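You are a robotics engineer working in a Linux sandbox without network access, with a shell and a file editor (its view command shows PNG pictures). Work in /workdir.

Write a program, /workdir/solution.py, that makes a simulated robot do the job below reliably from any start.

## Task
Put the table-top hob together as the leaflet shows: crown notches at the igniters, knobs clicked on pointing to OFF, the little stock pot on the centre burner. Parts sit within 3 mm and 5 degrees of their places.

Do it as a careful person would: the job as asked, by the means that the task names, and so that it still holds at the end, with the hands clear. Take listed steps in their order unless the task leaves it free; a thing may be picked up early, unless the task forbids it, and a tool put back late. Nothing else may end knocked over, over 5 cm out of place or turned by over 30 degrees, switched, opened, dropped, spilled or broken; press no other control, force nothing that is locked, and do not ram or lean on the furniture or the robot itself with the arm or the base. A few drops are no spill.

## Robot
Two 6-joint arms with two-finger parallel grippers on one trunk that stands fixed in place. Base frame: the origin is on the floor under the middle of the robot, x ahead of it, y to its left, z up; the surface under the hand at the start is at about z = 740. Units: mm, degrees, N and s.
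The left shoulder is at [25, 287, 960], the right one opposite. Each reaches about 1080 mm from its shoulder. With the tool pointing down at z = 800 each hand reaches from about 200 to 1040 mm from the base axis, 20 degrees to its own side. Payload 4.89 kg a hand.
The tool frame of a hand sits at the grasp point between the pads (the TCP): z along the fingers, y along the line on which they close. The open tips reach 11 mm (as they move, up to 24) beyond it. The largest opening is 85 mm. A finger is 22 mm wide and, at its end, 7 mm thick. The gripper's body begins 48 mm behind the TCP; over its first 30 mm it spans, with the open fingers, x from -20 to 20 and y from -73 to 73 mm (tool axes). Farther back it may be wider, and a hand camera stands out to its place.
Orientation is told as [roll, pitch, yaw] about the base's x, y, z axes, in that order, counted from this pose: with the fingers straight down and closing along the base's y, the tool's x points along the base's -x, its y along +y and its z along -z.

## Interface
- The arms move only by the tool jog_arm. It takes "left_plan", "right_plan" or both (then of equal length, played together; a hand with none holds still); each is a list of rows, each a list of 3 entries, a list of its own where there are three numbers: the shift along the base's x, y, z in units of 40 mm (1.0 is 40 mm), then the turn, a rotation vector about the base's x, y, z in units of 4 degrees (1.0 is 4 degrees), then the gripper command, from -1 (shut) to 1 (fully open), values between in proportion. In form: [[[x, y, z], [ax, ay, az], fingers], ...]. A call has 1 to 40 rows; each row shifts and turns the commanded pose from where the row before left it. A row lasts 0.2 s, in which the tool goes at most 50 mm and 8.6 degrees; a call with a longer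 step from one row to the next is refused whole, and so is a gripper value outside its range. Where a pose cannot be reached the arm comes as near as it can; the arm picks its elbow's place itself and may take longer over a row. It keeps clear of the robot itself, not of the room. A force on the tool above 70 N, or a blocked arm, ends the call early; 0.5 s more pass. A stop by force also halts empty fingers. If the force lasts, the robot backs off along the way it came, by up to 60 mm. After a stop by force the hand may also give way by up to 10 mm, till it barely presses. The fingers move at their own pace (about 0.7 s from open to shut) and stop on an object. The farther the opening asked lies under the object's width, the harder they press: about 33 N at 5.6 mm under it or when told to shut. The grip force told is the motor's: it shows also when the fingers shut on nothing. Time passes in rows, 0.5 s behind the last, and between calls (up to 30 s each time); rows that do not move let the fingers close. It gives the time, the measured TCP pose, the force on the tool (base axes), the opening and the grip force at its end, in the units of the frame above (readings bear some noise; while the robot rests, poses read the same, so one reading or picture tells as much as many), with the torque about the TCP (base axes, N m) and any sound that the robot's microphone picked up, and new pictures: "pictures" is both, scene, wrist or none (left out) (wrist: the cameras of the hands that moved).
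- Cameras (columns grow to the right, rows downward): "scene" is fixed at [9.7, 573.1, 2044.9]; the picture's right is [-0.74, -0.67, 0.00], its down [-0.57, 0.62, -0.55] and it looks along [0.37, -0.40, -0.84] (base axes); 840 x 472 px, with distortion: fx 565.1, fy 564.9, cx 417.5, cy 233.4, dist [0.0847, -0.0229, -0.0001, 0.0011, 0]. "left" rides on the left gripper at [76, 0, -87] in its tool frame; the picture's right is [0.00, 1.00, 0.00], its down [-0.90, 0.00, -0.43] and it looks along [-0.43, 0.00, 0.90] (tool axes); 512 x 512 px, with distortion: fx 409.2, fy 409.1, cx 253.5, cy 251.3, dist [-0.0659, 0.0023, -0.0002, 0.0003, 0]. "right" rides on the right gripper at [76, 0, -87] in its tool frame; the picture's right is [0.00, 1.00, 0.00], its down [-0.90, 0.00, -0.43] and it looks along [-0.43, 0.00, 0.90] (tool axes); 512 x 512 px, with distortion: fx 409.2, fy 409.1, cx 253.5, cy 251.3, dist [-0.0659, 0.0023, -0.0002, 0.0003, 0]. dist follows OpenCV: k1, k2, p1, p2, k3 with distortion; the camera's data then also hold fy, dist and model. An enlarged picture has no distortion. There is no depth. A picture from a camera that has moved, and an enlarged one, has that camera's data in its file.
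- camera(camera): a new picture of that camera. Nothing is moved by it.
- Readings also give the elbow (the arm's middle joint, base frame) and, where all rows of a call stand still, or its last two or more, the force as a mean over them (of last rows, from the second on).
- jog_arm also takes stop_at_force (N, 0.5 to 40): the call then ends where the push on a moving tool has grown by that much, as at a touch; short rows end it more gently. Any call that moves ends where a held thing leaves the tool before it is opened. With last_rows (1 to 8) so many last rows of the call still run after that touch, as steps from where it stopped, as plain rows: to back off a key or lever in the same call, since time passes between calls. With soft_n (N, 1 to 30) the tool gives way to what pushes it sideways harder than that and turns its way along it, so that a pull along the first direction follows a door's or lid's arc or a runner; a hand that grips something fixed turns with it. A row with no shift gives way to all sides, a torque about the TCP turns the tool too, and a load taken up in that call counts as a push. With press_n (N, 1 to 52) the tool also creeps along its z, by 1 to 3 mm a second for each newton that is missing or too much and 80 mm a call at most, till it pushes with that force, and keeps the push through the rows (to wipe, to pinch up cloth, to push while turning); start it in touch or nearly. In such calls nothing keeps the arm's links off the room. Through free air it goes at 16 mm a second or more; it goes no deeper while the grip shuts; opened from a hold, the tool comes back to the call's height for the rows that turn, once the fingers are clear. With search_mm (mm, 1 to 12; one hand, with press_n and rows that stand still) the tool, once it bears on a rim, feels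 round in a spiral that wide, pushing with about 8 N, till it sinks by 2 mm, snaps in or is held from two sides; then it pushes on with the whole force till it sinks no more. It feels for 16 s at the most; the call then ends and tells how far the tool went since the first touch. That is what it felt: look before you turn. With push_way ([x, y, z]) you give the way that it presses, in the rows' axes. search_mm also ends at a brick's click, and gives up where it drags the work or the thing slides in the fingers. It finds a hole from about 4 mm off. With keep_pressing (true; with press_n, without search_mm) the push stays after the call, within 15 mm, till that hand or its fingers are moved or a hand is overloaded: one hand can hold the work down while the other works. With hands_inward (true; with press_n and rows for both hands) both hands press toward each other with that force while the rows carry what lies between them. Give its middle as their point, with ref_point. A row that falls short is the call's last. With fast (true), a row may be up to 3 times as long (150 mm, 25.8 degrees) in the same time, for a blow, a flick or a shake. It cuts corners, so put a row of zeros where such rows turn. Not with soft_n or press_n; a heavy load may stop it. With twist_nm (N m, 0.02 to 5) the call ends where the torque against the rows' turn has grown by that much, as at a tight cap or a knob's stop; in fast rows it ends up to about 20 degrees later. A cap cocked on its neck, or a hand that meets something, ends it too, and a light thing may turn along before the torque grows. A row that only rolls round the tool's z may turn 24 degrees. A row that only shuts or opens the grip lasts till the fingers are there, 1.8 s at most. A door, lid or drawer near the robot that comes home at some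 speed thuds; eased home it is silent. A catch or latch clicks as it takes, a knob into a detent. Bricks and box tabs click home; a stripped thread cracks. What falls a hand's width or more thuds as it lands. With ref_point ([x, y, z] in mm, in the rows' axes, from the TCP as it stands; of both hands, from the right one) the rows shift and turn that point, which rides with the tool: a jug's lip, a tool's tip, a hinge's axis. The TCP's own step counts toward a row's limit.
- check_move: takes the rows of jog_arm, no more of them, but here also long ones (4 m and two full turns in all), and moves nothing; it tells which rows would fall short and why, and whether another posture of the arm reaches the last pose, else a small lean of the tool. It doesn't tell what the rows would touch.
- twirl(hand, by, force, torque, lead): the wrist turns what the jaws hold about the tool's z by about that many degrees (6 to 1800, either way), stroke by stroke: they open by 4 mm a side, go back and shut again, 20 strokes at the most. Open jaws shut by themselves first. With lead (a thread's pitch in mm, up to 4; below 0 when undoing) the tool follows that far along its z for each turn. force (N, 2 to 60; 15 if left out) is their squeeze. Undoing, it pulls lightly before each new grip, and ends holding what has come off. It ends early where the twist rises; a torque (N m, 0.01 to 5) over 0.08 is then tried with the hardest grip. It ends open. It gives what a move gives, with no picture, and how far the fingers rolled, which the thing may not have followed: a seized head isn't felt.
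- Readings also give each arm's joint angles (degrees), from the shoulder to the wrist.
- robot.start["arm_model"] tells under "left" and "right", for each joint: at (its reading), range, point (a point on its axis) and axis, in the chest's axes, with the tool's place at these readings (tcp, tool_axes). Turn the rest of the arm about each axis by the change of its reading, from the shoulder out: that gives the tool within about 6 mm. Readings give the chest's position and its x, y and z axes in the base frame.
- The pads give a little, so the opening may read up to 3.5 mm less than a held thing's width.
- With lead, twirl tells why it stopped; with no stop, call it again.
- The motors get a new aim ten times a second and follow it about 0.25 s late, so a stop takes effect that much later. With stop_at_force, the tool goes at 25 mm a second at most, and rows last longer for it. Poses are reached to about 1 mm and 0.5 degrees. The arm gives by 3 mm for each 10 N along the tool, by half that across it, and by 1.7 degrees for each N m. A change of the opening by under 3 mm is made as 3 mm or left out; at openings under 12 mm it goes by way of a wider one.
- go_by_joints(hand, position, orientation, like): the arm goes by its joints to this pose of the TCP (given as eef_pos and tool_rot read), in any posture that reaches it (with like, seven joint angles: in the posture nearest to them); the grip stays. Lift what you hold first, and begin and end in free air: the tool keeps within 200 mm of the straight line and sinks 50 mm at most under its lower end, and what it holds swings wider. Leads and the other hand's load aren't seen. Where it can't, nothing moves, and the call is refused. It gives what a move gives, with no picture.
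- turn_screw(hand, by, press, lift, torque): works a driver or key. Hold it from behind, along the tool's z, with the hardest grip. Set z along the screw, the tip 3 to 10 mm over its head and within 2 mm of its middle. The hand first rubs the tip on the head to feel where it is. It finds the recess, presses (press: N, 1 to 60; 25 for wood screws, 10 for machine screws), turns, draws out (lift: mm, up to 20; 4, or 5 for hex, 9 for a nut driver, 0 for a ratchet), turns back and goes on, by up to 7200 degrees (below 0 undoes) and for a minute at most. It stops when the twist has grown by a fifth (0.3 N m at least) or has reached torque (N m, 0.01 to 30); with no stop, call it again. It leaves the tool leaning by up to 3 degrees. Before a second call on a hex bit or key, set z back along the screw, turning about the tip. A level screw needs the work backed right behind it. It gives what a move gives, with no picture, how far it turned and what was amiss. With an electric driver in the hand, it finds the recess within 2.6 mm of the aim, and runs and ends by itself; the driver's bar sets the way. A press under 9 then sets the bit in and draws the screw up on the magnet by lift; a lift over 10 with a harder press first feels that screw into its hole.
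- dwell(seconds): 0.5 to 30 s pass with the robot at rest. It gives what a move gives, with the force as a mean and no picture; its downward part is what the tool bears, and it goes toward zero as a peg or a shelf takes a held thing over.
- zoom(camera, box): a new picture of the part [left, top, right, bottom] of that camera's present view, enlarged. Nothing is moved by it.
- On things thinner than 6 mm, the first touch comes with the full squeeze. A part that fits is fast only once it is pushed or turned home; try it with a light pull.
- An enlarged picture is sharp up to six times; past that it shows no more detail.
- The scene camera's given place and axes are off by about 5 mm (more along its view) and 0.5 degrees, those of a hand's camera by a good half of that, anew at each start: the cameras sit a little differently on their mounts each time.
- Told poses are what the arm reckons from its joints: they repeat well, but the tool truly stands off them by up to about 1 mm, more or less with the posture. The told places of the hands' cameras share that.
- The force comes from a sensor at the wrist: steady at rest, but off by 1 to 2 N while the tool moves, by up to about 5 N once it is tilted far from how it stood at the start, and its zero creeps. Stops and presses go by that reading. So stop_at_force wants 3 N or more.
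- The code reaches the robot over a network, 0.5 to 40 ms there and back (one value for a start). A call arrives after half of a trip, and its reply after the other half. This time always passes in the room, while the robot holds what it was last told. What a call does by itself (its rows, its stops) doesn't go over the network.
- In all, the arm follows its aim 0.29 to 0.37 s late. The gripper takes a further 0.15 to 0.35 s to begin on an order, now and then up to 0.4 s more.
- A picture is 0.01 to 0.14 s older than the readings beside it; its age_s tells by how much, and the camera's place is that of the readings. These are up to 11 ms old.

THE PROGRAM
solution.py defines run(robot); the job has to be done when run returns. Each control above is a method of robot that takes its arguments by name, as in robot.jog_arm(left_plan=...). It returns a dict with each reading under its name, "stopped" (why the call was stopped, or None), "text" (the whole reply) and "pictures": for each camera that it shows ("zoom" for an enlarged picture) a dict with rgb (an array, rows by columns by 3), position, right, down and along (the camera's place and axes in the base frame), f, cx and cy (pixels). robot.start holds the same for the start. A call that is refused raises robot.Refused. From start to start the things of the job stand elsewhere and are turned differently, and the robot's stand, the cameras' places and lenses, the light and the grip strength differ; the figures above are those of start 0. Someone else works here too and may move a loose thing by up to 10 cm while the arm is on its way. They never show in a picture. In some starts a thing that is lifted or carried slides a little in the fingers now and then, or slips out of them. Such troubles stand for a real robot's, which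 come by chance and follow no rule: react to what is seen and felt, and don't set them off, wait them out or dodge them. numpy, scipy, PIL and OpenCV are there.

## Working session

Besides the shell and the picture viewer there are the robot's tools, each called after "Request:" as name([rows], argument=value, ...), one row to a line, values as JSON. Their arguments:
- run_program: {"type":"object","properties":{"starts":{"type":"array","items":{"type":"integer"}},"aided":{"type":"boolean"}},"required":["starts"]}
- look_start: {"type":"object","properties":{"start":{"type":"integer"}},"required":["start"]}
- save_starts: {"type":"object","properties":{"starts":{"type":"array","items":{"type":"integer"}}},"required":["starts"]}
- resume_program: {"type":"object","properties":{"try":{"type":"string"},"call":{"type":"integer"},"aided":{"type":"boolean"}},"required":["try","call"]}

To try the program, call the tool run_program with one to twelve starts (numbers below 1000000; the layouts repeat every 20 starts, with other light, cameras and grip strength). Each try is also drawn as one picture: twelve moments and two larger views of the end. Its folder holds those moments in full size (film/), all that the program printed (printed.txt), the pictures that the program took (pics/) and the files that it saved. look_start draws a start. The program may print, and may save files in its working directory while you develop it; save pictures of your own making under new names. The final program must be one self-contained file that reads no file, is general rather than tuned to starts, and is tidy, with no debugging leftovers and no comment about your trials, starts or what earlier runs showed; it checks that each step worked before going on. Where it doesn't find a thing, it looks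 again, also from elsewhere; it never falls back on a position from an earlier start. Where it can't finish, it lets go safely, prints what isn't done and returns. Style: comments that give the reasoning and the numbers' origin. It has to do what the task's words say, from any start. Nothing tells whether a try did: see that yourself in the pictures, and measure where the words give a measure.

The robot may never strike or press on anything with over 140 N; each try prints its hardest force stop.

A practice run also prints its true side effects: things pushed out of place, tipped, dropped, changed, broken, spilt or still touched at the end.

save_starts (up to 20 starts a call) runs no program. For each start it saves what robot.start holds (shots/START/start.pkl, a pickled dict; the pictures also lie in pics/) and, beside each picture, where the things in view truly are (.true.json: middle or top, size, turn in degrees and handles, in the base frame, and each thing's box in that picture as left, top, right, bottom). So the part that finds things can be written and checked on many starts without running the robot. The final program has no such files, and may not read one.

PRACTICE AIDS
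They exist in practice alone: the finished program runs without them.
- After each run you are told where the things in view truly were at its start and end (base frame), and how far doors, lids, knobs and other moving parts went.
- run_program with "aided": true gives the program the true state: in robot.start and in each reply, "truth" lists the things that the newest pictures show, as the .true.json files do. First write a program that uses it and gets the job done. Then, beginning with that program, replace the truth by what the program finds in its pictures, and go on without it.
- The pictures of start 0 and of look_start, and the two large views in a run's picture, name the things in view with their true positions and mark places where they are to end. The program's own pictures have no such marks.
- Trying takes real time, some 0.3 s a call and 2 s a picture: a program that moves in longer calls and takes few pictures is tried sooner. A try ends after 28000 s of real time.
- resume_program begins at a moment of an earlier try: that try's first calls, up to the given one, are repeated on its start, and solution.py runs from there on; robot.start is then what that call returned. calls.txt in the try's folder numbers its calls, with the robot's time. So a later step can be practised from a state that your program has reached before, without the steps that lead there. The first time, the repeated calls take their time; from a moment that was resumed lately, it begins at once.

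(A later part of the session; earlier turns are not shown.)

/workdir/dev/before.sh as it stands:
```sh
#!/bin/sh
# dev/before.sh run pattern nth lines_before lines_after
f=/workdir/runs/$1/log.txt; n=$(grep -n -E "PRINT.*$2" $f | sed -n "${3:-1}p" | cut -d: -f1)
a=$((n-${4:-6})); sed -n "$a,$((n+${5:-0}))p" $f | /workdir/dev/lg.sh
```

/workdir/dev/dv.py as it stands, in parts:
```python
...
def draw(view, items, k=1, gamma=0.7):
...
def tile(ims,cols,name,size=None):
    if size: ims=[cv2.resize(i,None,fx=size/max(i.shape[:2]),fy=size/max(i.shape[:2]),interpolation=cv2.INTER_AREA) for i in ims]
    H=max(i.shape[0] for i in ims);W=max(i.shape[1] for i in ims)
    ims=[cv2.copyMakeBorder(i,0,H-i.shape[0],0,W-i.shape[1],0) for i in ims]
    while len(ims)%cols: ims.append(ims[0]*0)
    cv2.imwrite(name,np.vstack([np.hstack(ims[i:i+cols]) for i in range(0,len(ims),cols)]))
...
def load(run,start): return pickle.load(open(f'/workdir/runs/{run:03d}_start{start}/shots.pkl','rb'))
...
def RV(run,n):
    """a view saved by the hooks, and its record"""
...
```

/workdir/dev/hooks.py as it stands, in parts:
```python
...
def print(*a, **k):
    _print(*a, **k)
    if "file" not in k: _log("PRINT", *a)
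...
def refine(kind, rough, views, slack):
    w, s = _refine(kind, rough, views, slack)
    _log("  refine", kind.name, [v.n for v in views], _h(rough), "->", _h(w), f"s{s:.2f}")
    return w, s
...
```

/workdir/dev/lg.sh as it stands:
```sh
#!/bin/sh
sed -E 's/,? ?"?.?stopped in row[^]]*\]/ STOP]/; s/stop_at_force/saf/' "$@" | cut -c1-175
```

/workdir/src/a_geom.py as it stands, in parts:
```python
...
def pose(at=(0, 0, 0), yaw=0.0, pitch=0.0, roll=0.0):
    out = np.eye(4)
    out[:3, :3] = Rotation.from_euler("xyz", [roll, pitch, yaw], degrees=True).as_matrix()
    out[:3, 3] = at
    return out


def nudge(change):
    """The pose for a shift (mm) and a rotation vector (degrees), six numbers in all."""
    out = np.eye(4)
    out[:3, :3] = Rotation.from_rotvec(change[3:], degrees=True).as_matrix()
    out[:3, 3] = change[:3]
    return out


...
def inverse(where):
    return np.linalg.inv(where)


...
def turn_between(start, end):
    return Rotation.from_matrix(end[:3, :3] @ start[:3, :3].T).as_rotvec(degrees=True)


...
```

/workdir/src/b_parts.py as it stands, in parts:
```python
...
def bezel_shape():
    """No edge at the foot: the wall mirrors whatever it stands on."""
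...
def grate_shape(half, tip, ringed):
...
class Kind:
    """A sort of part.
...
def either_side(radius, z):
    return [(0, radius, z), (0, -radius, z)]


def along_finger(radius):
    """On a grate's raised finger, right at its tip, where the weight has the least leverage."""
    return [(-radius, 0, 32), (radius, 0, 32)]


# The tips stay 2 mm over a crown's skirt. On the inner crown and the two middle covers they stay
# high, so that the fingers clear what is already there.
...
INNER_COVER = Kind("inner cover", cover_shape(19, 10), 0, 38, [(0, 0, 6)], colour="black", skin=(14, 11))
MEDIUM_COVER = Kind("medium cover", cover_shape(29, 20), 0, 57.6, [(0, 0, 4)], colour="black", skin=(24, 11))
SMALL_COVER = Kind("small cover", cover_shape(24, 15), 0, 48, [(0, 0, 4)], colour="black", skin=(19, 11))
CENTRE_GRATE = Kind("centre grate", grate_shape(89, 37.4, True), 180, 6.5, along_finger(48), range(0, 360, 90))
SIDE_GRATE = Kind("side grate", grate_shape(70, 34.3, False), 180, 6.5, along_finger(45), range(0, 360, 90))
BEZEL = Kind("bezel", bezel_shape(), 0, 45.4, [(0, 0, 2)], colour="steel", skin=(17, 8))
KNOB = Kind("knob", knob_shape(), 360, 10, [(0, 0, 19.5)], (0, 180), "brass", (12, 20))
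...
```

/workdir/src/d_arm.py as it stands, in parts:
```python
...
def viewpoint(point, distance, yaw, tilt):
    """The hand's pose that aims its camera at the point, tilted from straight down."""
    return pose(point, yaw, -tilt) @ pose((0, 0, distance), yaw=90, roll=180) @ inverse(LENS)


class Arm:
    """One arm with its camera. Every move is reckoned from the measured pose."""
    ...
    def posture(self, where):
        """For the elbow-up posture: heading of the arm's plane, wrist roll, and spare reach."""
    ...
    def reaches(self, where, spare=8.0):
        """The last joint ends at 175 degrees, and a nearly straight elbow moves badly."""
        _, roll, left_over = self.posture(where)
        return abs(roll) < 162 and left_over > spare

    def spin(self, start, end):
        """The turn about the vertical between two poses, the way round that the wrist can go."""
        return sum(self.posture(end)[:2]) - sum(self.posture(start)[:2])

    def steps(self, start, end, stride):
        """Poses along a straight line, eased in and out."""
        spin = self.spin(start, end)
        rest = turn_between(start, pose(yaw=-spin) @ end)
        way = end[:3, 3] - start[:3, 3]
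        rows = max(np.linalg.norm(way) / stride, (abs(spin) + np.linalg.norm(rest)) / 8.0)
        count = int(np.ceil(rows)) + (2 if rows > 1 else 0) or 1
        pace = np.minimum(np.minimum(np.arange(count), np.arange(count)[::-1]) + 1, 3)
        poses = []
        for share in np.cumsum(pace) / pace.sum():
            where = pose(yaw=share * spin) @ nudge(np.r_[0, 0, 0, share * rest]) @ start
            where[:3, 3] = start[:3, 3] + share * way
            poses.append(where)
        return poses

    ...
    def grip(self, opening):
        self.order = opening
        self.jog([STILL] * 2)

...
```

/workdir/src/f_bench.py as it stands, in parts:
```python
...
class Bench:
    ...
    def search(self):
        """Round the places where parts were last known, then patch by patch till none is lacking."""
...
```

```bash
cd /workdir; sh dev/before.sh 017_start11 "inner crown" 1 24 3; echo; sh dev/before.sh 017_start11 "small crown" 1 18 2
```

```text
[176 209s]   refine big crown [174, 176] [-0.35  0.5   4.92] y-0.0 t0.5 -> [-0.25  0.46  4.55] y-0.0 t0.3 s0.80
[176 209s] RESULT big crown [-0.63 -0.2  -0.07] y-0.2 t0.3 s0.80 None
[176 209s] PLAN inner crown -> inner crown left [118.19 415.9  -52.39] y0.1 t0.2 grip [ 0.    0.   33.74] y15.0 t0.0 turn 0 merit 19.1 cpu 1.1
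[178 214s]   fit take [178] [118.47 416.1  -52.06] y0.1 t0.2 d [0.28 0.2  0.33] [0.  0.3 0. ] s0.54
[179 218s]   jog left 13 {'saf': 6} [118.84 415.52  -4.33] y15.2 t0.1 F [0.3, 0.6, 0.3] w 44.9 []
[180 220s]   jog left 7 {'saf': 6} [118.37 416.54 -17.43] y14.7 t0.6 F [0.5, 0.3, 0.8] w 44.9 []
[181 222s]   jog left 2 {} [118.37 416.54 -17.33] y14.7 t0.6 F [0.6, 0.3, 0.7] w 34.1 []
[183 224s]   fit <genexpr> [183] [117.24 416.63 -21.35] y0.1 t2.2 d [-1.17  0.68  1.61] [-1.6 -1.7  0. ] s0.65
[183 224s]   fit <genexpr> [183] [116.56 417.03 -20.82] y0.0 t1.5 d [ 0.46  0.14 -0.88] [-3.5 -1.4 -0. ] s0.59
[183 224s]   held [ -0.89   0.17 -33.12] y-14.6 t2.7 moved [-0.96  0.97  1.6 ] [-2.  -1.3  0. ]
[185 229s]   fit <genexpr> [185] [16.1   3.85 38.04] y0.4 t1.7 d [-0.38 -0.39  0.25] [-0.9  1.   0. ] s0.60
[185 229s]   fit <genexpr> [185] [15.67  4.05 38.17] y0.5 t2.9 d [ 1.44  0.45 -0.67] [ 1.6 -2.  -0. ] s0.62
[185 229s]   held [ -1.36  -0.1  -32.87] y-14.6 t3.0 moved [-0.47 -0.27  0.25] [-0.6  1.2 -0.1]
[186 229s]   fit sight_seat [186] [0.29 0.83 9.63] y0.1 t0.1 d [-0.08  0.17  0.01] [-0.  0.  0.] s0.86
[188 232s]   jog left 5 {'saf': 6} [ 1.62 -0.44 61.31] y15.0 t3.2 F [-0.3, 0.2, -0.5] w 34.1 []
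[189 234s]   jog left 5 {'saf': 6} [ 2.54 -0.62 54.41] y15.0 t3.2 F [0.0, 0.0, 0.2] w 34.1 []
[189 234s]   goal [ 2.06 -0.43 42.46] y14.8 t3.1 now off [ 0.5  -0.17 11.95] [ 0.1 -0.3  0.2]
[190 236s]   jog left 11 {'saf': 4} [ 2.05 -0.62 50.01] y15.0 t3.0 F [-0.3, -0.1, 0.5] w 34.1 [ STOP]
[191 238s]   jog left 11 {'saf': 10, 'soft_n': 2} [ 1.56 -0.91 45.2 ] y15.0 t3.0 F [-0.9, 0.6, 1.5] w 34.1 [ STOP]
[192 244s]   jog left 3 {'press_n': 10, 'search_mm': 4, 'push_way': [0, 0, -1]} [-0.64 -2.21 45.4 ] y15.1 t3.4 F [0.0, 0.9, 1.0] w 34.1 ['the left tool went since the first to
[192 244s]   SUNK inner crown off [-2.7  -1.77  2.95] [ 0.4 -0.5  0.3]
[193 246s]   jog left 9 {'saf': 30} [-0.4  -2.46 73.  ] y15.1 t3.4 F [-0.2, 0.9, -0.9] w 34.1 []
[195 252s]   jog left 13 {'saf': 4} [-144.42  -82.88   35.24] y15.1 t0.2 F [0.0, 0.2, 0.9] w 34.1 [ STOP]
[196 253s]   jog left 2 {} [-144.42  -82.88   35.24] y15.1 t0.2 F [0.2, 0.3, 0.6] w 40.1 []
[198 258s] PRINT inner crown: it doesn't sink into its seat
[198 258s] SURVEY [-146.  -83.    2.] (150.0, 420, (0, 15, 30, 45))
[200 260s]   cand inner crown [-145.68  -80.74   15.54] y0.1 t0.2 c0.91
[203 266s]   refine inner crown [201, 203] [-145.68  -80.74   15.54] y0.1 t0.2 -> [-144.64  -81.37    8.03] y0.1 t1.3 s0.41

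[248 358s]   refine medium crown [246, 248] [  -0.36 -167.01    4.33] y0.0 t0.1 -> [  -0.12 -166.85    4.17] y-0.1 t0.6 s0.74
[248 358s] RESULT medium crown [-0.12  0.15  0.17] y-0.1 t0.6 s0.74 None
[248 358s] PLAN small crown -> small crown left [   6.39 -428.94  -54.09] y161.9 t0.2 grip [ 3.69 -0.99 34.53] y165.0 t10.0 turn 0 merit 15.4 cpu 1.2
[251 371s]   fit take [251] [   7.44 -428.22  -53.89] y162.3 t0.3 d [-0.78 -1.01  0.2 ] [0.2 0.2 0.5] s0.69
[252 374s]   jog left 13 {'saf': 6} [   2.11 -424.03   -5.41] y-32.3 t10.5 F [-0.1, 0.3, 0.3] w 55.2 []
[253 376s]   jog left 7 {'saf': 6} [   3.54 -425.9   -19.21] y-32.7 t10.1 F [0.3, 0.3, 1.0] w 55.2 []
[254 378s]   jog left 2 {} [   4.04 -425.9   -19.61] y-32.7 t10.0 F [-0.4, 0.1, 0.3] w 43.9 []
[256 380s]   fit <genexpr> [256] [   7.72 -427.97  -23.7 ] y162.4 t0.3 d [-0.09 -0.55  0.29] [-0.1 -0.   0. ] s0.67
[256 380s]   fit <genexpr> [256] [   7.72 -427.97  -23.7 ] y162.4 t0.3 d [-0.09 -0.55  0.29] [-0.1 -0.   0. ] s0.67
[256 380s]   held [ -1.89   0.58 -34.18] y-165.0 t9.7 moved [-0.01  0.55  0.3 ] [0.1 0.1 0. ]
[258 390s]   jog left 6 {'saf': 10} [-24.11 174.52  66.84] y165.2 t9.8 F [-0.1, 0.3, -0.5] w 43.9 []
[259 390s]   fit <genexpr> [259] [-28.53 175.9   32.99] y0.3 t0.6 d [-0.51  0.64  0.15] [-0.2 -0.6 -0. ] s0.71
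[259 390s]   fit <genexpr> [259] [-28.53 175.89  33.  ] y0.3 t0.6 d [ 0.43  0.37 -0.01] [-0.2 -0.6  0.1] s0.70
[259 390s]   held [ -1.21   0.1  -34.14] y-165.0 t10.4 moved [ 0.68 -0.48  0.04] [ 0.   0.7 -0. ]
[260 390s]   fit sight_seat [260] [ -0.29 167.71   4.97] y0.1 t0.1 d [-0.26  0.05  0.17] [-0.  0.  0.] s0.79
[261 393s]   jog left 9 {'saf': 30} [-24.28 174.47  94.74] y165.2 t9.8 F [-0.1, -0.2, -1.1] w 43.9 []
[263 398s]   jog left 13 {'saf': 4} [-141.83   82.13   34.92] y150.4 t10.0 F [-0.3, -0.1, -0.2] w 43.9 []
[264 400s]   jog left 2 {} [-141.72   82.03   33.92] y150.5 t10.0 F [-0.3, 0.0, 0.3] w 50.4 []
[266 404s] PRINT small crown: it has slid too far in the fingers
[266 404s] SURVEY [-146.   85.    1.] (150.0, 420, (0, 15, 30, 45))
[268 410s]   cand small crown [-145.94   84.52    0.82] y0.1 t0.2 c0.87
```

```bash
cd /workdir; sh dev/before.sh 017_start11 "left bezel" 1 22 1; echo; sh dev/before.sh 017_start14 "inner crown" 1 6 14 | grep -v -E "cand|refine"
```

```text
[448 780s]   fit take [448] [-101.46 -466.21  -54.1 ] y0.1 t0.2 d [1.05 0.71 0.16] [0.1 0.  0. ] s0.59
[449 784s]   jog left 12 {'saf': 6} [-101.31 -466.84  -16.11] y-30.0 t0.5 F [0.4, -0.5, 0.5] w 55.9 []
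[450 786s]   jog left 7 {'saf': 6} [-101.68 -466.12  -30.11] y-29.5 t0.3 F [0.5, -0.1, 0.8] w 55.9 []
[451 788s]   jog left 2 {} [-101.68 -466.22  -29.91] y-29.5 t0.3 F [0.3, 0.4, 3.2] w 45.6 []
[453 790s]   fit <genexpr> [453] [-101.63 -465.89  -24.37] y0.1 t0.5 d [-0.12 -0.07  0.13] [ 0.  -0.3  0. ] s0.67
[453 790s]   fit <genexpr> [453] [-101.78 -465.81  -24.19] y0.1 t0.4 d [ 0.6  -0.48 -0.7 ] [ 0.1 -0.2  0. ] s0.68
[453 790s]   held [  0.21  -0.07 -24.06] y29.6 t0.6 moved [-0.08 -0.12  0.13] [ 0.2 -0.3  0. ]
[455 798s]   jog left 2 {'saf': 10} [-123.34  162.17   83.2 ] y-14.2 t0.5 F [1.2, -0.4, 0.0] w 45.1 []
[456 798s]   fit <genexpr> [456] [-123.21  162.43   59.25] y15.4 t0.3 d [0.2  0.23 0.11] [0.1 0.2 0. ] s0.69
[456 798s]   fit <genexpr> [456] [-123.21  162.43   59.25] y15.4 t0.3 d [0.2  0.23 0.11] [ 0.1  0.2 -0. ] s0.69
[456 798s]   held [  0.27   0.23 -23.95] y29.6 t0.4 moved [0.05 0.3  0.11] [-0.   0.2  0. ]
[457 798s]   fit sight_seat [457] [-144.76  167.42    0.6 ] y0.1 t0.1 d [ 0.26  0.11 -0.07] [-0.  0.  0.] s0.67
[459 801s]   jog left 7 {'saf': 10} [-145.07  167.49   52.16] y-14.2 t0.2 F [0.6, 0.6, 0.6] w 45.1 []
[460 803s]   jog left 5 {'saf': 6} [-145.25  166.41   44.26] y-14.7 t0.7 F [0.6, 0.1, -0.1] w 45.1 []
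[461 804s]   jog left 5 {'saf': 6} [-144.64  167.62   36.36] y-14.3 t0.1 F [0.5, 0.2, 0.2] w 45.1 []
[461 804s]   goal [-144.95  167.27   24.55] y-14.5 t0.3 now off [ 0.34  0.36 11.81] [ 0.1 -0.2  0.1]
[462 806s]   jog left 11 {'saf': 4} [-145.13  167.43   32.16] y-14.3 t0.1 F [0.5, -0.1, -0.2] w 45.1 [ STOP]
[463 809s]   jog left 11 {'saf': 10, 'soft_n': 2} [-145.01  167.54   25.16] y-14.3 t0.1 F [-0.1, 0.8, 3.4] w 45.1 []
[463 809s]   SUNK bezel off [-0.06  0.26  0.61] [ 0.1 -0.2  0.1]
[464 810s]   jog left 2 {} [-144.91  168.14   24.46] y-14.3 t0.6 F [0.6, 0.3, 0.9] w 51.1 []
[469 820s]   refine bezel [467, 469] [-144.73  167.72    1.21] y15.3 t0.3 -> [-144.95  167.45    1.92] y15.3 t5.0 s0.52
[469 820s] RESULT left bezel [0.08 0.13 1.25] y15.2 t5.1 s0.52 it sits askew
[469 820s] PRINT left bezel: it sits askew
[469 820s] PLAN left bezel -> left bezel left [-144.95  167.45    1.92] y15.3 t5.0 grip [ 0.   0.  23.7] y-15.0 t0.0 turn -345 merit 19.8 cpu 0.8

[189 228s] RESULT big crown [0.25 0.38 0.13] y0.1 t0.4 s0.79 None
[189 228s] PLAN inner crown -> inner crown left [118.45 414.31 -56.9 ] y-0.1 t0.3 grip [ 0.    0.   33.74] y0.0 t0.0 turn 345 merit 18.8 cpu 1.0
[191 234s]   fit take [191] [117.96 414.61 -56.6 ] y-0.1 t0.6 d [-0.49  0.3   0.29] [0.1 0.4 0. ] s0.51
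[192 238s]   jog left 13 {'saf': 6} [118.88 414.8   -8.98] y0.2 t0.6 F [0.0, -0.4, 1.0] w 44.1 []
[193 239s]   jog left 7 {'saf': 6} [119.35 415.18 -16.09] y-0.3 t1.0 F [0.4, 0.4, 2.1] w 44.1 [ STOP]
[194 242s] PRINT inner crown: the fingers met something
[194 242s] SURVEY [118. 415. -57.] (150.0, 420, (0, 15, 30, 45))
[200 250s]   fit locate [197, 200] [116.6  384.18 -56.99] y-0.1 t0.3 d [ 0.01 -0.08  0.3 ] [0. 0. 0.] s0.66
[201 250s]   fit locate [198, 201] [116.59 384.14 -57.  ] y-0.1 t0.3 d [-0.   -0.07  0.29] [0. 0. 0.] s0.66
[201 250s]   fit locate [198, 201] [116.59 384.14 -56.99] y-0.1 t0.3 d [ 0.02 -0.04  0.29] [0. 0. 0.] s0.66
[201 250s]   FOUND inner crown [116.6  384.18 -56.99] y-0.1 t0.3 s0.65
[201 250s] PLAN inner crown -> inner crown left [116.6  384.18 -56.99] y-0.1 t0.3 grip [ 0.    0.   33.74] y30.0 t0.0 turn 0 merit 18.7 cpu 1.0
[203 257s]   fit take [203] [116.25 384.12 -56.66] y-0.1 t0.7 d [-0.35 -0.06  0.33] [-0.1  0.4  0. ] s0.51
[204 260s]   jog left 13 {'saf': 6} [116.44 384.7   -9.21] y30.1 t0.4 F [0.1, 0.0, 0.7] w 44.4 []
```

```bash
cd /workdir; for d in runs/01[0-7]_*; do [ -f $d/log.txt ] && grep -H -E "left the tool|slipped" $d/log.txt | grep -v PRINT | sed -E 's/runs\///; s/\/log.txt//; s/\{.*\}//' | cut -c1-150; done; grep -c PLAN runs/01[3-7]*/log.txt
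```

```text
017_start11:[501 891s]   jog right 12  [-123.69    5.     61.43] y15.1 t0.4 F [0.6, -0.7, 0.2] w 32.4 ['stopped in row 11 (right hand): the held thing
017_start2:[260 416s]   jog right 30  [  -1.26 -256.6    75.26] y140.2 t0.2 F [0.2, 0.2, -0.3] w 20.7 ['heard: thud', 'stopped in row 14 (right hand):
017_start2:[498 936s]   jog right 28  [ -78.   -178.05   82.11] y9.5 t0.3 F [0.4, 0.4, 0.6] w 11.9 ['stopped in row 20 (right hand): the held thing le
017_start3:[252 355s]   jog right 7  [  23.14 -427.18    8.54] y-50.1 t0.1 F [0.4, 0.9, 0.0] w 31.9 ['stopped in row 7 (right hand): the held thing le
runs/013_start1/log.txt:0
runs/013_start11/log.txt:0
runs/013_start14/log.txt:0
runs/013_start3/log.txt:0
runs/013_start6/log.txt:0
runs/013_start8/log.txt:0
runs/014_start1/log.txt:25
runs/015_start1/log.txt:6
runs/016_start1/log.txt:1
runs/017_start11/log.txt:23
runs/017_start14/log.txt:12
runs/017_start2/log.txt:16
runs/017_start3/log.txt:23
runs/017_start6/log.txt:21
runs/017_start8/log.txt:25
```

```bash
cd /workdir; cat > dev/v1.py <<'E'
exec(open('/workdir/dev/dv.py').read())
ims=[]
for n in (467,469):
    v=RV('017_start11',n); h=v.r['hob']
    w,s=refine(BEZEL,h@pose((-144.73,167.72,1.21)),[RV('017_start11',467),RV('017_start11',469)],4)
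    ims.append(draw(v,[],1)); ims.append(draw(v,[(BEZEL.shape,w)],1))
print(inverse(h)@w,s)
tile(ims,4,'/tmp/a.png',450)
E
python dev/v1.py; head -42 all_truth.txt | cut -c1-110
```

```text
[[   1.     -0.     -0.02 -144.77]
 [  -0.      1.     -0.03  167.73]
 [   0.02    0.03    1.      0.53]
 [   0.      0.      0.      1.  ]] 0.5094289779663086
== 0 [539.1, 154.1, 1039.6] [526.4, -346.8, 1116.8] [   9.7  573.1 2044.9] [0.2, -0.2, 960.1]
   table-top hob [555, 20, 781] [500, 290, 82] -90.0  740.0
   small burner crown [668, -424, 758] [56, 56, 19] 157.0  749.0
   small burner cover [695, -313, 755] [48, 48, 12] -90.0  749.0
   medium burner crown [610, -313, 758] [63, 63, 19] 140.0  749.0
   medium burner cover [507, -533, 746] [58, 58, 12] -50.0  740.0
   big burner crown [479, 398, 758] [111, 111, 19] 68.0  749.0
   ring burner cover [615, 394, 755] [100, 100, 12] -92.0  749.0
   inner burner crown [710, 436, 758] [33, 33, 19] -92.0  749.0
   inner burner cover [865, 373, 746] [38, 38, 12] -109.0  740.0
   side grate [825, 217, 771] [140, 198, 45] -90.0  749.0
   ringed centre grate [825, -155, 771] [178, 198, 45] -90.0  749.0
   side grate [825, 42, 771] [140, 198, 45] -90.0  749.0
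   knob bezel [523, -291, 753] [44, 44, 8] -90.0  749.0
   knob bezel [630, -535, 744] [44, 44, 8] 173.0  740.0
   knob bezel [398, -289, 750] [44, 44, 8] -7.0 15 740.0
   little stock pot [880, -408, 803] [222, 158, 127] -93.0  740.0
== 1 [535.3, 166.0, 1027.8] [581.6, -325.2, 1008.8] [ 204.8  893.5 1456. ] [0.0, -0.1, 960.0]
   table-top hob [555, 70, 781] [500, 290, 82] -90.0  740.0
   small burner crown [612, -409, 758] [56, 56, 19] -173.0  749.0
   small burner cover [695, -263, 755] [48, 48, 12] -90.0  749.0
   medium burner crown [610, -263, 758] [63, 63, 19] 140.0  749.0
   medium burner cover [734, -488, 746] [58, 58, 12] -15.0  740.0
   big burner crown [445, 447, 758] [111, 111, 19] -176.0  749.0
   ring burner cover [613, 440, 755] [100, 100, 12] -90.0  749.0
   inner burner crown [707, 485, 758] [33, 33, 19] -90.0  749.0
   inner burner cover [785, 589, 746] [38, 38, 12] -94.0  740.0
   side grate [825, 267, 771] [140, 198, 45] -90.0  749.0
   ringed centre grate [825, -105, 771] [178, 198, 45] -90.0  749.0
   side grate [825, 92, 771] [140, 198, 45] -90.0  749.0
   knob bezel [523, -241, 753] [44, 44, 8] -90.0  749.0
   knob bezel [523, -310, 753] [44, 44, 8] -90.0  749.0
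   knob bezel [411, -380, 753] [44, 44, 8] 84.0  749.0
   little stock pot [878, -361, 803] [222, 158, 127] -98.0  740.0
== 2 [549.9, 105.7, 1099.1] [513.1, -373.5, 1109.6] [ 477.8  296.3 1887.5] [0.0, 0.0, 959.9]
   table-top hob [605, 20, 781] [500, 290, 82] -90.0  740.0
   small burner crown [645, -413, 758] [56, 56, 19] -103.0  749.0
   small burner cover [745, -313, 755] [48, 48, 12] -90.0  749.0
   medium burner crown [660, -313, 758] [63, 63, 19] 140.0  749.0
   medium burner cover [745, -407, 755] [58, 58, 12] -90.0  749.0
   big burner crown [502, 364, 758] [111, 111, 19] 38.0  749.0
   ring burner cover [663, 390, 755] [100, 100, 12] -90.0  749.0
```

View /tmp/a.png

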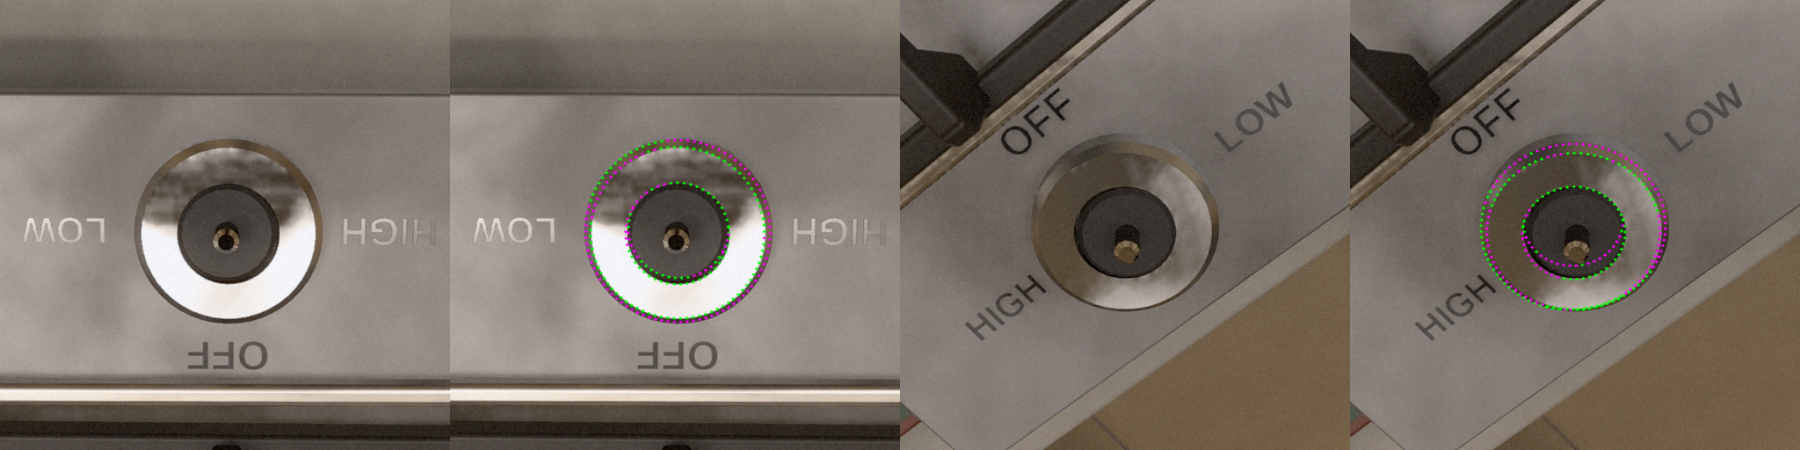

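```bash
cd /workdir; cat > dev/slides.py <<'E'
import sys,re,glob
import numpy as np
for f in sorted(sum((glob.glob(f'/workdir/runs/{a}*/log.txt') for a in sys.argv[1:]),[])):
    print('==',f.split('/')[-2]); name=''; k=0
    for l in open(f):
        if 'PLAN' in l: name=l.split('PLAN ')[1].split(' [')[0]; k=0
        m=re.search(r'^(\[.*?\]).*held .* moved \[(.*?)\] \[(.*?)\]',l)
        if m:
            k+=1
            d=np.array(m[2].split(),float); r=np.array(m[3].split(),float)
            if (np.abs(d).max()>2 or np.abs(r).max()>4): print('  ',m[1],name,k,d,r)
        if 'left the tool' in l and 'PRINT' not in l: print('   DROP',l[:14],name,k)
        if 'PRINT' in l and ('right width' in l or 'where it was' in l or 'met some' in l): print('   MOVED?',l.strip()[:90])
E
python dev/slides.py 014 015 016 017; ls runs/017_start2; cat runs/017_start2/printed.txt | tail -5
```

```text
== 014_start1
   [394 708s] middle grate -> middle grate right 1 [ -8.78  -0.41 -13.59] [-0.2 10.  -0.2]
   [397 719s] middle grate -> middle grate right 2 [-14.93   0.48 -10.77] [ 0.3 16.1  0.1]
   [577 1126s] pot -> pot right 1 [-0.58 15.9  -9.48] [ 8.1 -2.1 -2.5]
   [596 1172s] pot -> pot right 1 [ -1.75  16.94 -12.49] [ 8.7 -2.1  0. ]
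   [599 1178s] pot -> pot right 2 [-0.59  4.11 -3.4 ] [2.3 0.1 0.4]
   [616 1214s] pot -> pot right 1 [ -1.73  17.08 -12.38] [ 8.8 -2.1  0.1]
   [619 1219s] pot -> pot right 2 [-2.77  5.    2.45] [ 1.9 -0.8 -1.1]
   [637 1257s] pot -> pot right 1 [-0.03 17.78 -9.86] [ 8.4 -2.1  2.1]
   [640 1262s] pot -> pot right 2 [-0.43  5.35 -2.64] [ 2.6 -0.5 -0.4]
   [657 1298s] pot -> pot right 1 [ -1.08  15.96 -12.68] [ 8.5 -1.9  0. ]
   [660 1304s] pot -> pot right 2 [-0.27  3.53  0.01] [ 1.8 -0.   0. ]
   [677 1340s] pot -> pot right 1 [ -1.25  16.48 -12.44] [ 8.4 -2.4 -0. ]
   [680 1346s] pot -> pot right 2 [-1.67  4.46  2.5 ] [1.8 0.  2.8]
   [709 1406s] pot -> pot right 1 [  2.87 -15.93 -13.59] [-8.2 -4.3 -0.2]
   [712 1412s] pot -> pot right 2 [ 1.1  -3.02  0.99] [-1.8  1.8  0.6]
   [729 1448s] pot -> pot right 1 [  1.51 -15.55 -12.63] [-8.1  1.1 -0.2]
   [732 1453s] pot -> pot right 2 [-0.01 -7.34  0.07] [-3.9 -1.7  1.4]
== 015_start1
   [7 1125s] pot -> pot right 1 [-2.39  1.1   0.65] [ 0. -0. -0.]
   [9 1134s] pot -> pot right 2 [-2.25  1.12  0.77] [ 0.  -0.1  0.3]
   [36 1195s] pot -> pot right 1 [-2.38  0.09  0.44] [-0.  -0.   0.9]
   [38 1198s] pot -> pot right 2 [-2.41 -0.03  0.06] [-0.  -0.1  1.1]
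   [65 1258s] pot -> pot right 1 [-2.06  0.44  0.12] [ 0.  -0.2  1.4]
   [67 1261s] pot -> pot right 2 [-2.24  0.92 -0.2 ] [ 0.2 -0.1  1.2]
== 016_start1
   [7 1125s] pot -> pot right 1 [-2.14  0.45  1.35] [-0.   0.2 -1.8]
== 017_start11
   [392 662s] left grate -> left grate left 2 [-2.35  0.08 -2.92] [-0.1  3.   0. ]
   [435 754s] right grate -> right grate left 2 [-2.1   0.54 -2.94] [0.2 3.2 0. ]
   [476 835s] left bezel -> left bezel left 1 [-0.32  0.35 -0.59] [ 4.2  0.4 -0. ]
   [499 881s] middle bezel -> middle bezel right 1 [-0.21  0.7  -2.94] [0.3 0.2 0. ]
   DROP [501 891s]   j middle bezel -> middle bezel right 1
   [592 1067s] middle knob -> middle knob right 2 [-0.02 -0.74 -4.04] [-0.2  0.3  0.2]
   MOVED? [609 1107s] PRINT right knob: it isn't where it was
== 017_start14
   MOVED? [194 242s] PRINT inner crown: the fingers met something
== 017_start2
   DROP [260 416s]   j small crown -> small crown right 1
   MOVED? [280 454s] PRINT small crown: the grip isn't of the right width
   [430 771s] middle grate -> middle grate right 1 [-8.4   0.61 -9.81] [ 0.2 11.5  0. ]
   [433 783s] middle grate -> middle grate right 2 [-1.555e+01  1.000e-02 -1.255e+01] [ 0.2 15.8 -0. ]
   DROP [498 936s]   j middle bezel -> middle bezel right 1
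   MOVED? [518 974s] PRINT middle bezel: the grip isn't of the right width
== 017_start3
   MOVED? [195 235s] PRINT inner crown: the grip isn't of the right width
   DROP [252 355s]   j small crown -> relay right 0
   [440 748s] middle grate -> middle grate right 1 [-8.29  0.05 -9.31] [-0.2 11.2  0.2]
   [444 762s] middle grate -> middle grate right 2 [-16.35   0.21  -9.13] [ 0.1 18.3 -0.1]
   [658 1222s] pot -> pot right 1 [-5.27  0.04  0.2 ] [ 0.   0.6 -4. ]
== 017_start6
== 017_start8
   [373 644s] inner cover -> inner cover left 1 [-0.3  -0.02  0.87] [ 0.4  9.3 -0. ]
   [462 834s] middle grate -> middle grate right 1 [-7.44  0.37 -8.49] [ 0.3 10.  -0.1]
   [465 846s] middle grate -> middle grate right 2 [-3.14  0.24 -2.38] [ 0.1  3.6 -0. ]
   [485 890s] right grate -> right grate left 1 [-1.39  0.56  2.12] [0.6 1.3 0.6]
   [661 1274s] middle knob -> middle knob right 2 [-0.2  -0.36 -5.44] [-0.2 -1.2  0.1]
calls.txt
film
film.png
log.txt
pics
printed.txt
solution.py
state
v
middle bezel: there is no way to grip it
middle bezel: there is no way to grip it
middle bezel: there is no way to grip it
Not done: middle bezel, right bezel, left knob, middle knob, right knob, pot
t 1019 cpu 330
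```

```bash
cd /workdir; ls shots | head -30; cat > dev/v2.py <<'E'
import cv2,glob,numpy as np,sys
fs=sorted(glob.glob('/workdir/shots/*/pics/*scene.png'),key=lambda f:int(f.split('/')[3]))[:20]
ims=[cv2.resize(cv2.imread(f),(480,270),interpolation=cv2.INTER_AREA) for f in fs]
for i,f in zip(ims,fs): cv2.putText(i,f.split('/')[3],(5,20),0,.7,(0,0,255),2)
cv2.imwrite('/tmp/a.png',np.vstack([np.hstack(ims[i:i+4]) for i in range(0,20,4)]))
E
python dev/v2.py
```

```text
0
1
10
11
12
13
14
15
16
17
18
19
2
3
4
5
6
7
8
9
```

View /tmp/a.png

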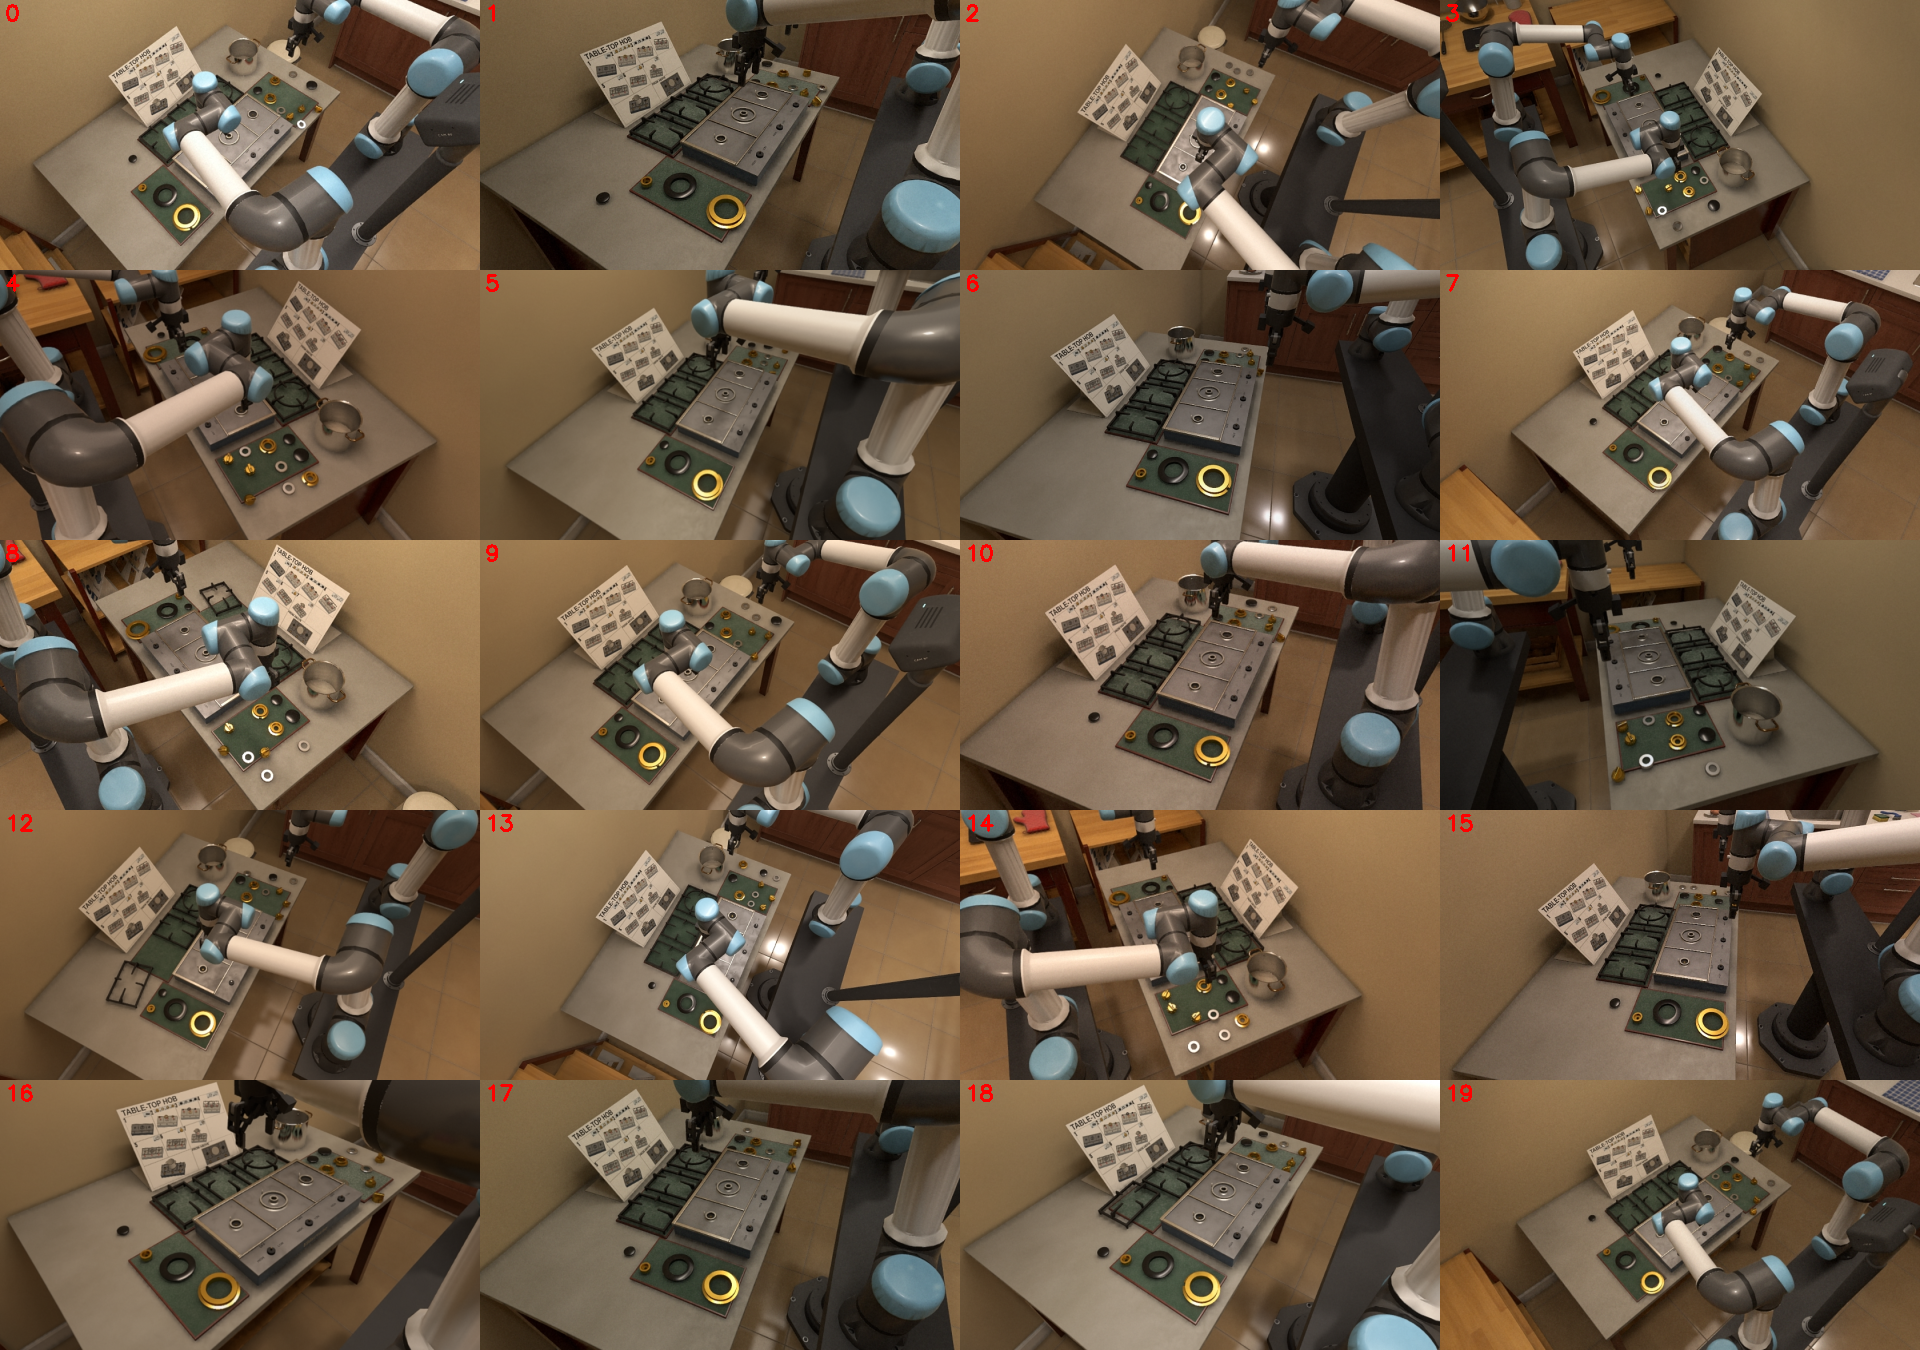

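```bash
cd /workdir; awk '/^==/{s=$2} !/^==/{n=split($0,a,"] "); k=split(a[3],b," "); if (k>2) print s":"$0}' all_truth.txt | cut -c1-100; grep -A17 "^== 18" all_truth.txt | cut -c1-100; python - <<'E'
import json,glob
f=glob.glob('/workdir/shots/18/pics/*scene.true.json')[0]
d=json.load(open(f)); print(str(d)[:900])
E
```

```text
0:   knob bezel [398, -289, 750] [44, 44, 8] -7.0 15 740.0
8:   side grate [863, 251, 767] [140, 198, 45] 170.0 3 740.0
12:   side grate [960, 528, 767] [140, 198, 45] 12.0 3 740.0
12:   knob bezel [784, -325, 749] [44, 44, 8] 7.0 14 739.0
18:   side grate [878, 232, 767] [140, 198, 45] 1.0 3 740.0
== 18 [535.6, 165.6, 1095.8] [618.6, -375.1, 1073.6] [ 241.7  729.8 1505.9] [0.1, -0.1, 959.9]
   table-top hob [555, 20, 781] [500, 290, 82] -90.0  740.0
   small burner crown [572, -432, 758] [56, 56, 19] 178.0  749.0
   small burner cover [664, -540, 746] [48, 48, 12] 107.0  740.0
   medium burner crown [610, -313, 758] [63, 63, 19] 140.0  749.0
   medium burner cover [695, -407, 755] [58, 58, 12] -90.0  749.0
   big burner crown [454, 383, 758] [111, 111, 19] -69.0  749.0
   ring burner cover [613, 390, 755] [100, 100, 12] -90.0  749.0
   inner burner crown [707, 435, 758] [33, 33, 19] -90.0  749.0
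   inner burner cover [799, 448, 746] [38, 38, 12] 155.0  740.0
   side grate [878, 232, 767] [140, 198, 45] 1.0 3 740.0
   ringed centre grate [825, -155, 771] [178, 198, 45] -90.0  749.0
   side grate [825, 42, 771] [140, 198, 45] -90.0  749.0
   knob bezel [523, -291, 753] [44, 44, 8] -90.0  749.0
   knob bezel [698, -282, 753] [44, 44, 8] 172.0  749.0
   knob bezel [539, -514, 744] [44, 44, 8] -132.0  740.0
   little stock pot [868, -400, 803] [222, 158, 127] -100.0  740.0
== 19 [542.3, 142.1, 1026.4] [582.5, -364.8, 1095.1] [ -73.3  729.1 2325.8] [0.1, -0.1, 959.9]
{'time_s': 0.0, 'things': [{'name': 'table-top hob', 'centre': [555.0, 20.0, 781.0], 'size': [500.0, 290.0, 82.0], 'yaw': -90.0, 'tilt': 0, 'foot_top_z': [740.0, 822.0], 'box': [349, 121, 581, 328]}, {'name': 'small burner crown', 'centre': [572.0, -432.0, 758.0], 'size': [56.0, 56.0, 19.0], 'yaw': 178.0, 'tilt': 0, 'foot_top_z': [749.0, 768.0], 'box': [535, 110, 557, 125]}, {'name': 'small burner cover', 'centre': [664.0, -540.0, 746.0], 'size': [48.0, 48.0, 12.0], 'yaw': 107.0, 'tilt': 0, 'foot_top_z': [740.0, 752.0], 'box': [522, 89, 539, 99]}, {'name': 'medium burner crown', 'centre': [610.0, -313.0, 758.0], 'size': [63.0, 63.0, 19.0], 'yaw': 140.0, 'tilt': 0, 'foot_top_z': [749.0, 768.0], 'box': [502, 126, 527, 141]}, {'name': 'medium burner cover', 'centre': [695.0, -407.0, 755.0], 'size': [58.0, 58.0, 12.0], 'yaw': -90.0, 'tilt': 0, 'foot_top_z': [749.0, 761.0], 'box': [491, 103, 
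```

```bash
cd /workdir; cp -r src /tmp/src_017; cat > dev/ed1.py <<'E'
import re
def sub(f, old, new, n=1):
    p=f'/workdir/src/{f}.py'; s=open(p).read()
    assert s.count(old)>=1, (f, old)
    assert n!=1 or s.count(old)==1, (f, old, s.count(old))
    open(p,'w').write(s.replace(old,new))
E
cat > /tmp/e.py <<'E'
exec(open('/workdir/dev/ed1.py').read())
# grips
sub('b_parts','''def along_finger(radius):
    """On a grate's raised finger, right at its tip, where the weight has the least leverage."""
    return [(-radius, 0, 32), (radius, 0, 32)]


''','')
sub('b_parts','''0, 57.6, [(0, 0, 4)]''','''0, 57.6, [(0, 0, 2)]''')
sub('b_parts','''0, 48, [(0, 0, 4)]''','''0, 48, [(0, 0, 2)]''')
sub('b_parts','''CENTRE_GRATE = Kind("centre grate", grate_shape(89, 37.4, True), 180, 6.5, along_finger(48), range(0, 360, 90))
SIDE_GRATE = Kind("side grate", grate_shape(70, 34.3, False), 180, 6.5, along_finger(45), range(0, 360, 90))
BEZEL = Kind("bezel", bezel_shape(), 0, 45.4, [(0, 0, 2)], colour="steel", skin=(17, 8))''',
'''# A grate is taken by the two ends of a raised finger: its weight then can't turn it in the grip.
CENTRE_GRATE = Kind("centre grate", grate_shape(89, 37.4, True), 180, 57.6, either_side(66.2, 32), (90, 270))
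SIDE_GRATE = Kind("side grate", grate_shape(70, 34.3, False), 180, 60.7, either_side(64.7, 32), (90, 270))
BEZEL = Kind("bezel", bezel_shape(), 0, 45.4, [(0, 0, 1.2)], colour="steel", skin=(17, 8))''')
# arm
sub('d_arm','''        return abs(roll) < 162 and left_over > spare''','''        return abs(roll) < 170 - spare and left_over > spare''')
sub('d_arm','''        """The turn about the vertical between two poses''','''        """The turn about the hand's axis between two poses''')
sub('d_arm','''        rest = turn_between(start, pose(yaw=-spin) @ end)''','''        rest = turn_between(start, end @ pose(yaw=-spin))''')
sub('d_arm','''            where = pose(yaw=share * spin) @ nudge(np.r_[0, 0, 0, share * rest]) @ start''','''            where = nudge(np.r_[0, 0, 0, share * rest]) @ start @ pose(yaw=share * spin)''')
E
python /tmp/e.py; python - <<'E'
exec(open('/workdir/dev/dv.py').read())
class R: start=pickle.load(open('/workdir/shots/0/start.pkl','rb'))
a=Arm(R,'left'); rng=np.random.default_rng(0); worst=0; bad=0; n=0; rests=[]
for i in range(3000):
    P=[viewpoint(np.array([rng.uniform(400,850),rng.uniform(-300,600),760]),rng.choice([260,420]),rng.uniform(0,360),rng.uniform(10,50)) for _ in range(2)]
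    if not all(a.reaches(p,25) for p in P): continue
    n+=1; st=a.steps(*P,45); po=np.array([a.posture(s) for s in st])
    mx=max(np.linalg.norm(turn_between(x,y)) for x,y in zip([P[0]]+st,st)); worst=max(worst,mx)
    if np.abs(po[:,1]).max()>172 or po[:,2].min()<0: bad+=1; print(np.abs(po[:,1]).max().round(), po[:,2].min().round(), end=' | ')
print(n,bad,worst)
E
```

```text
1301 0 7.892268921983149
```

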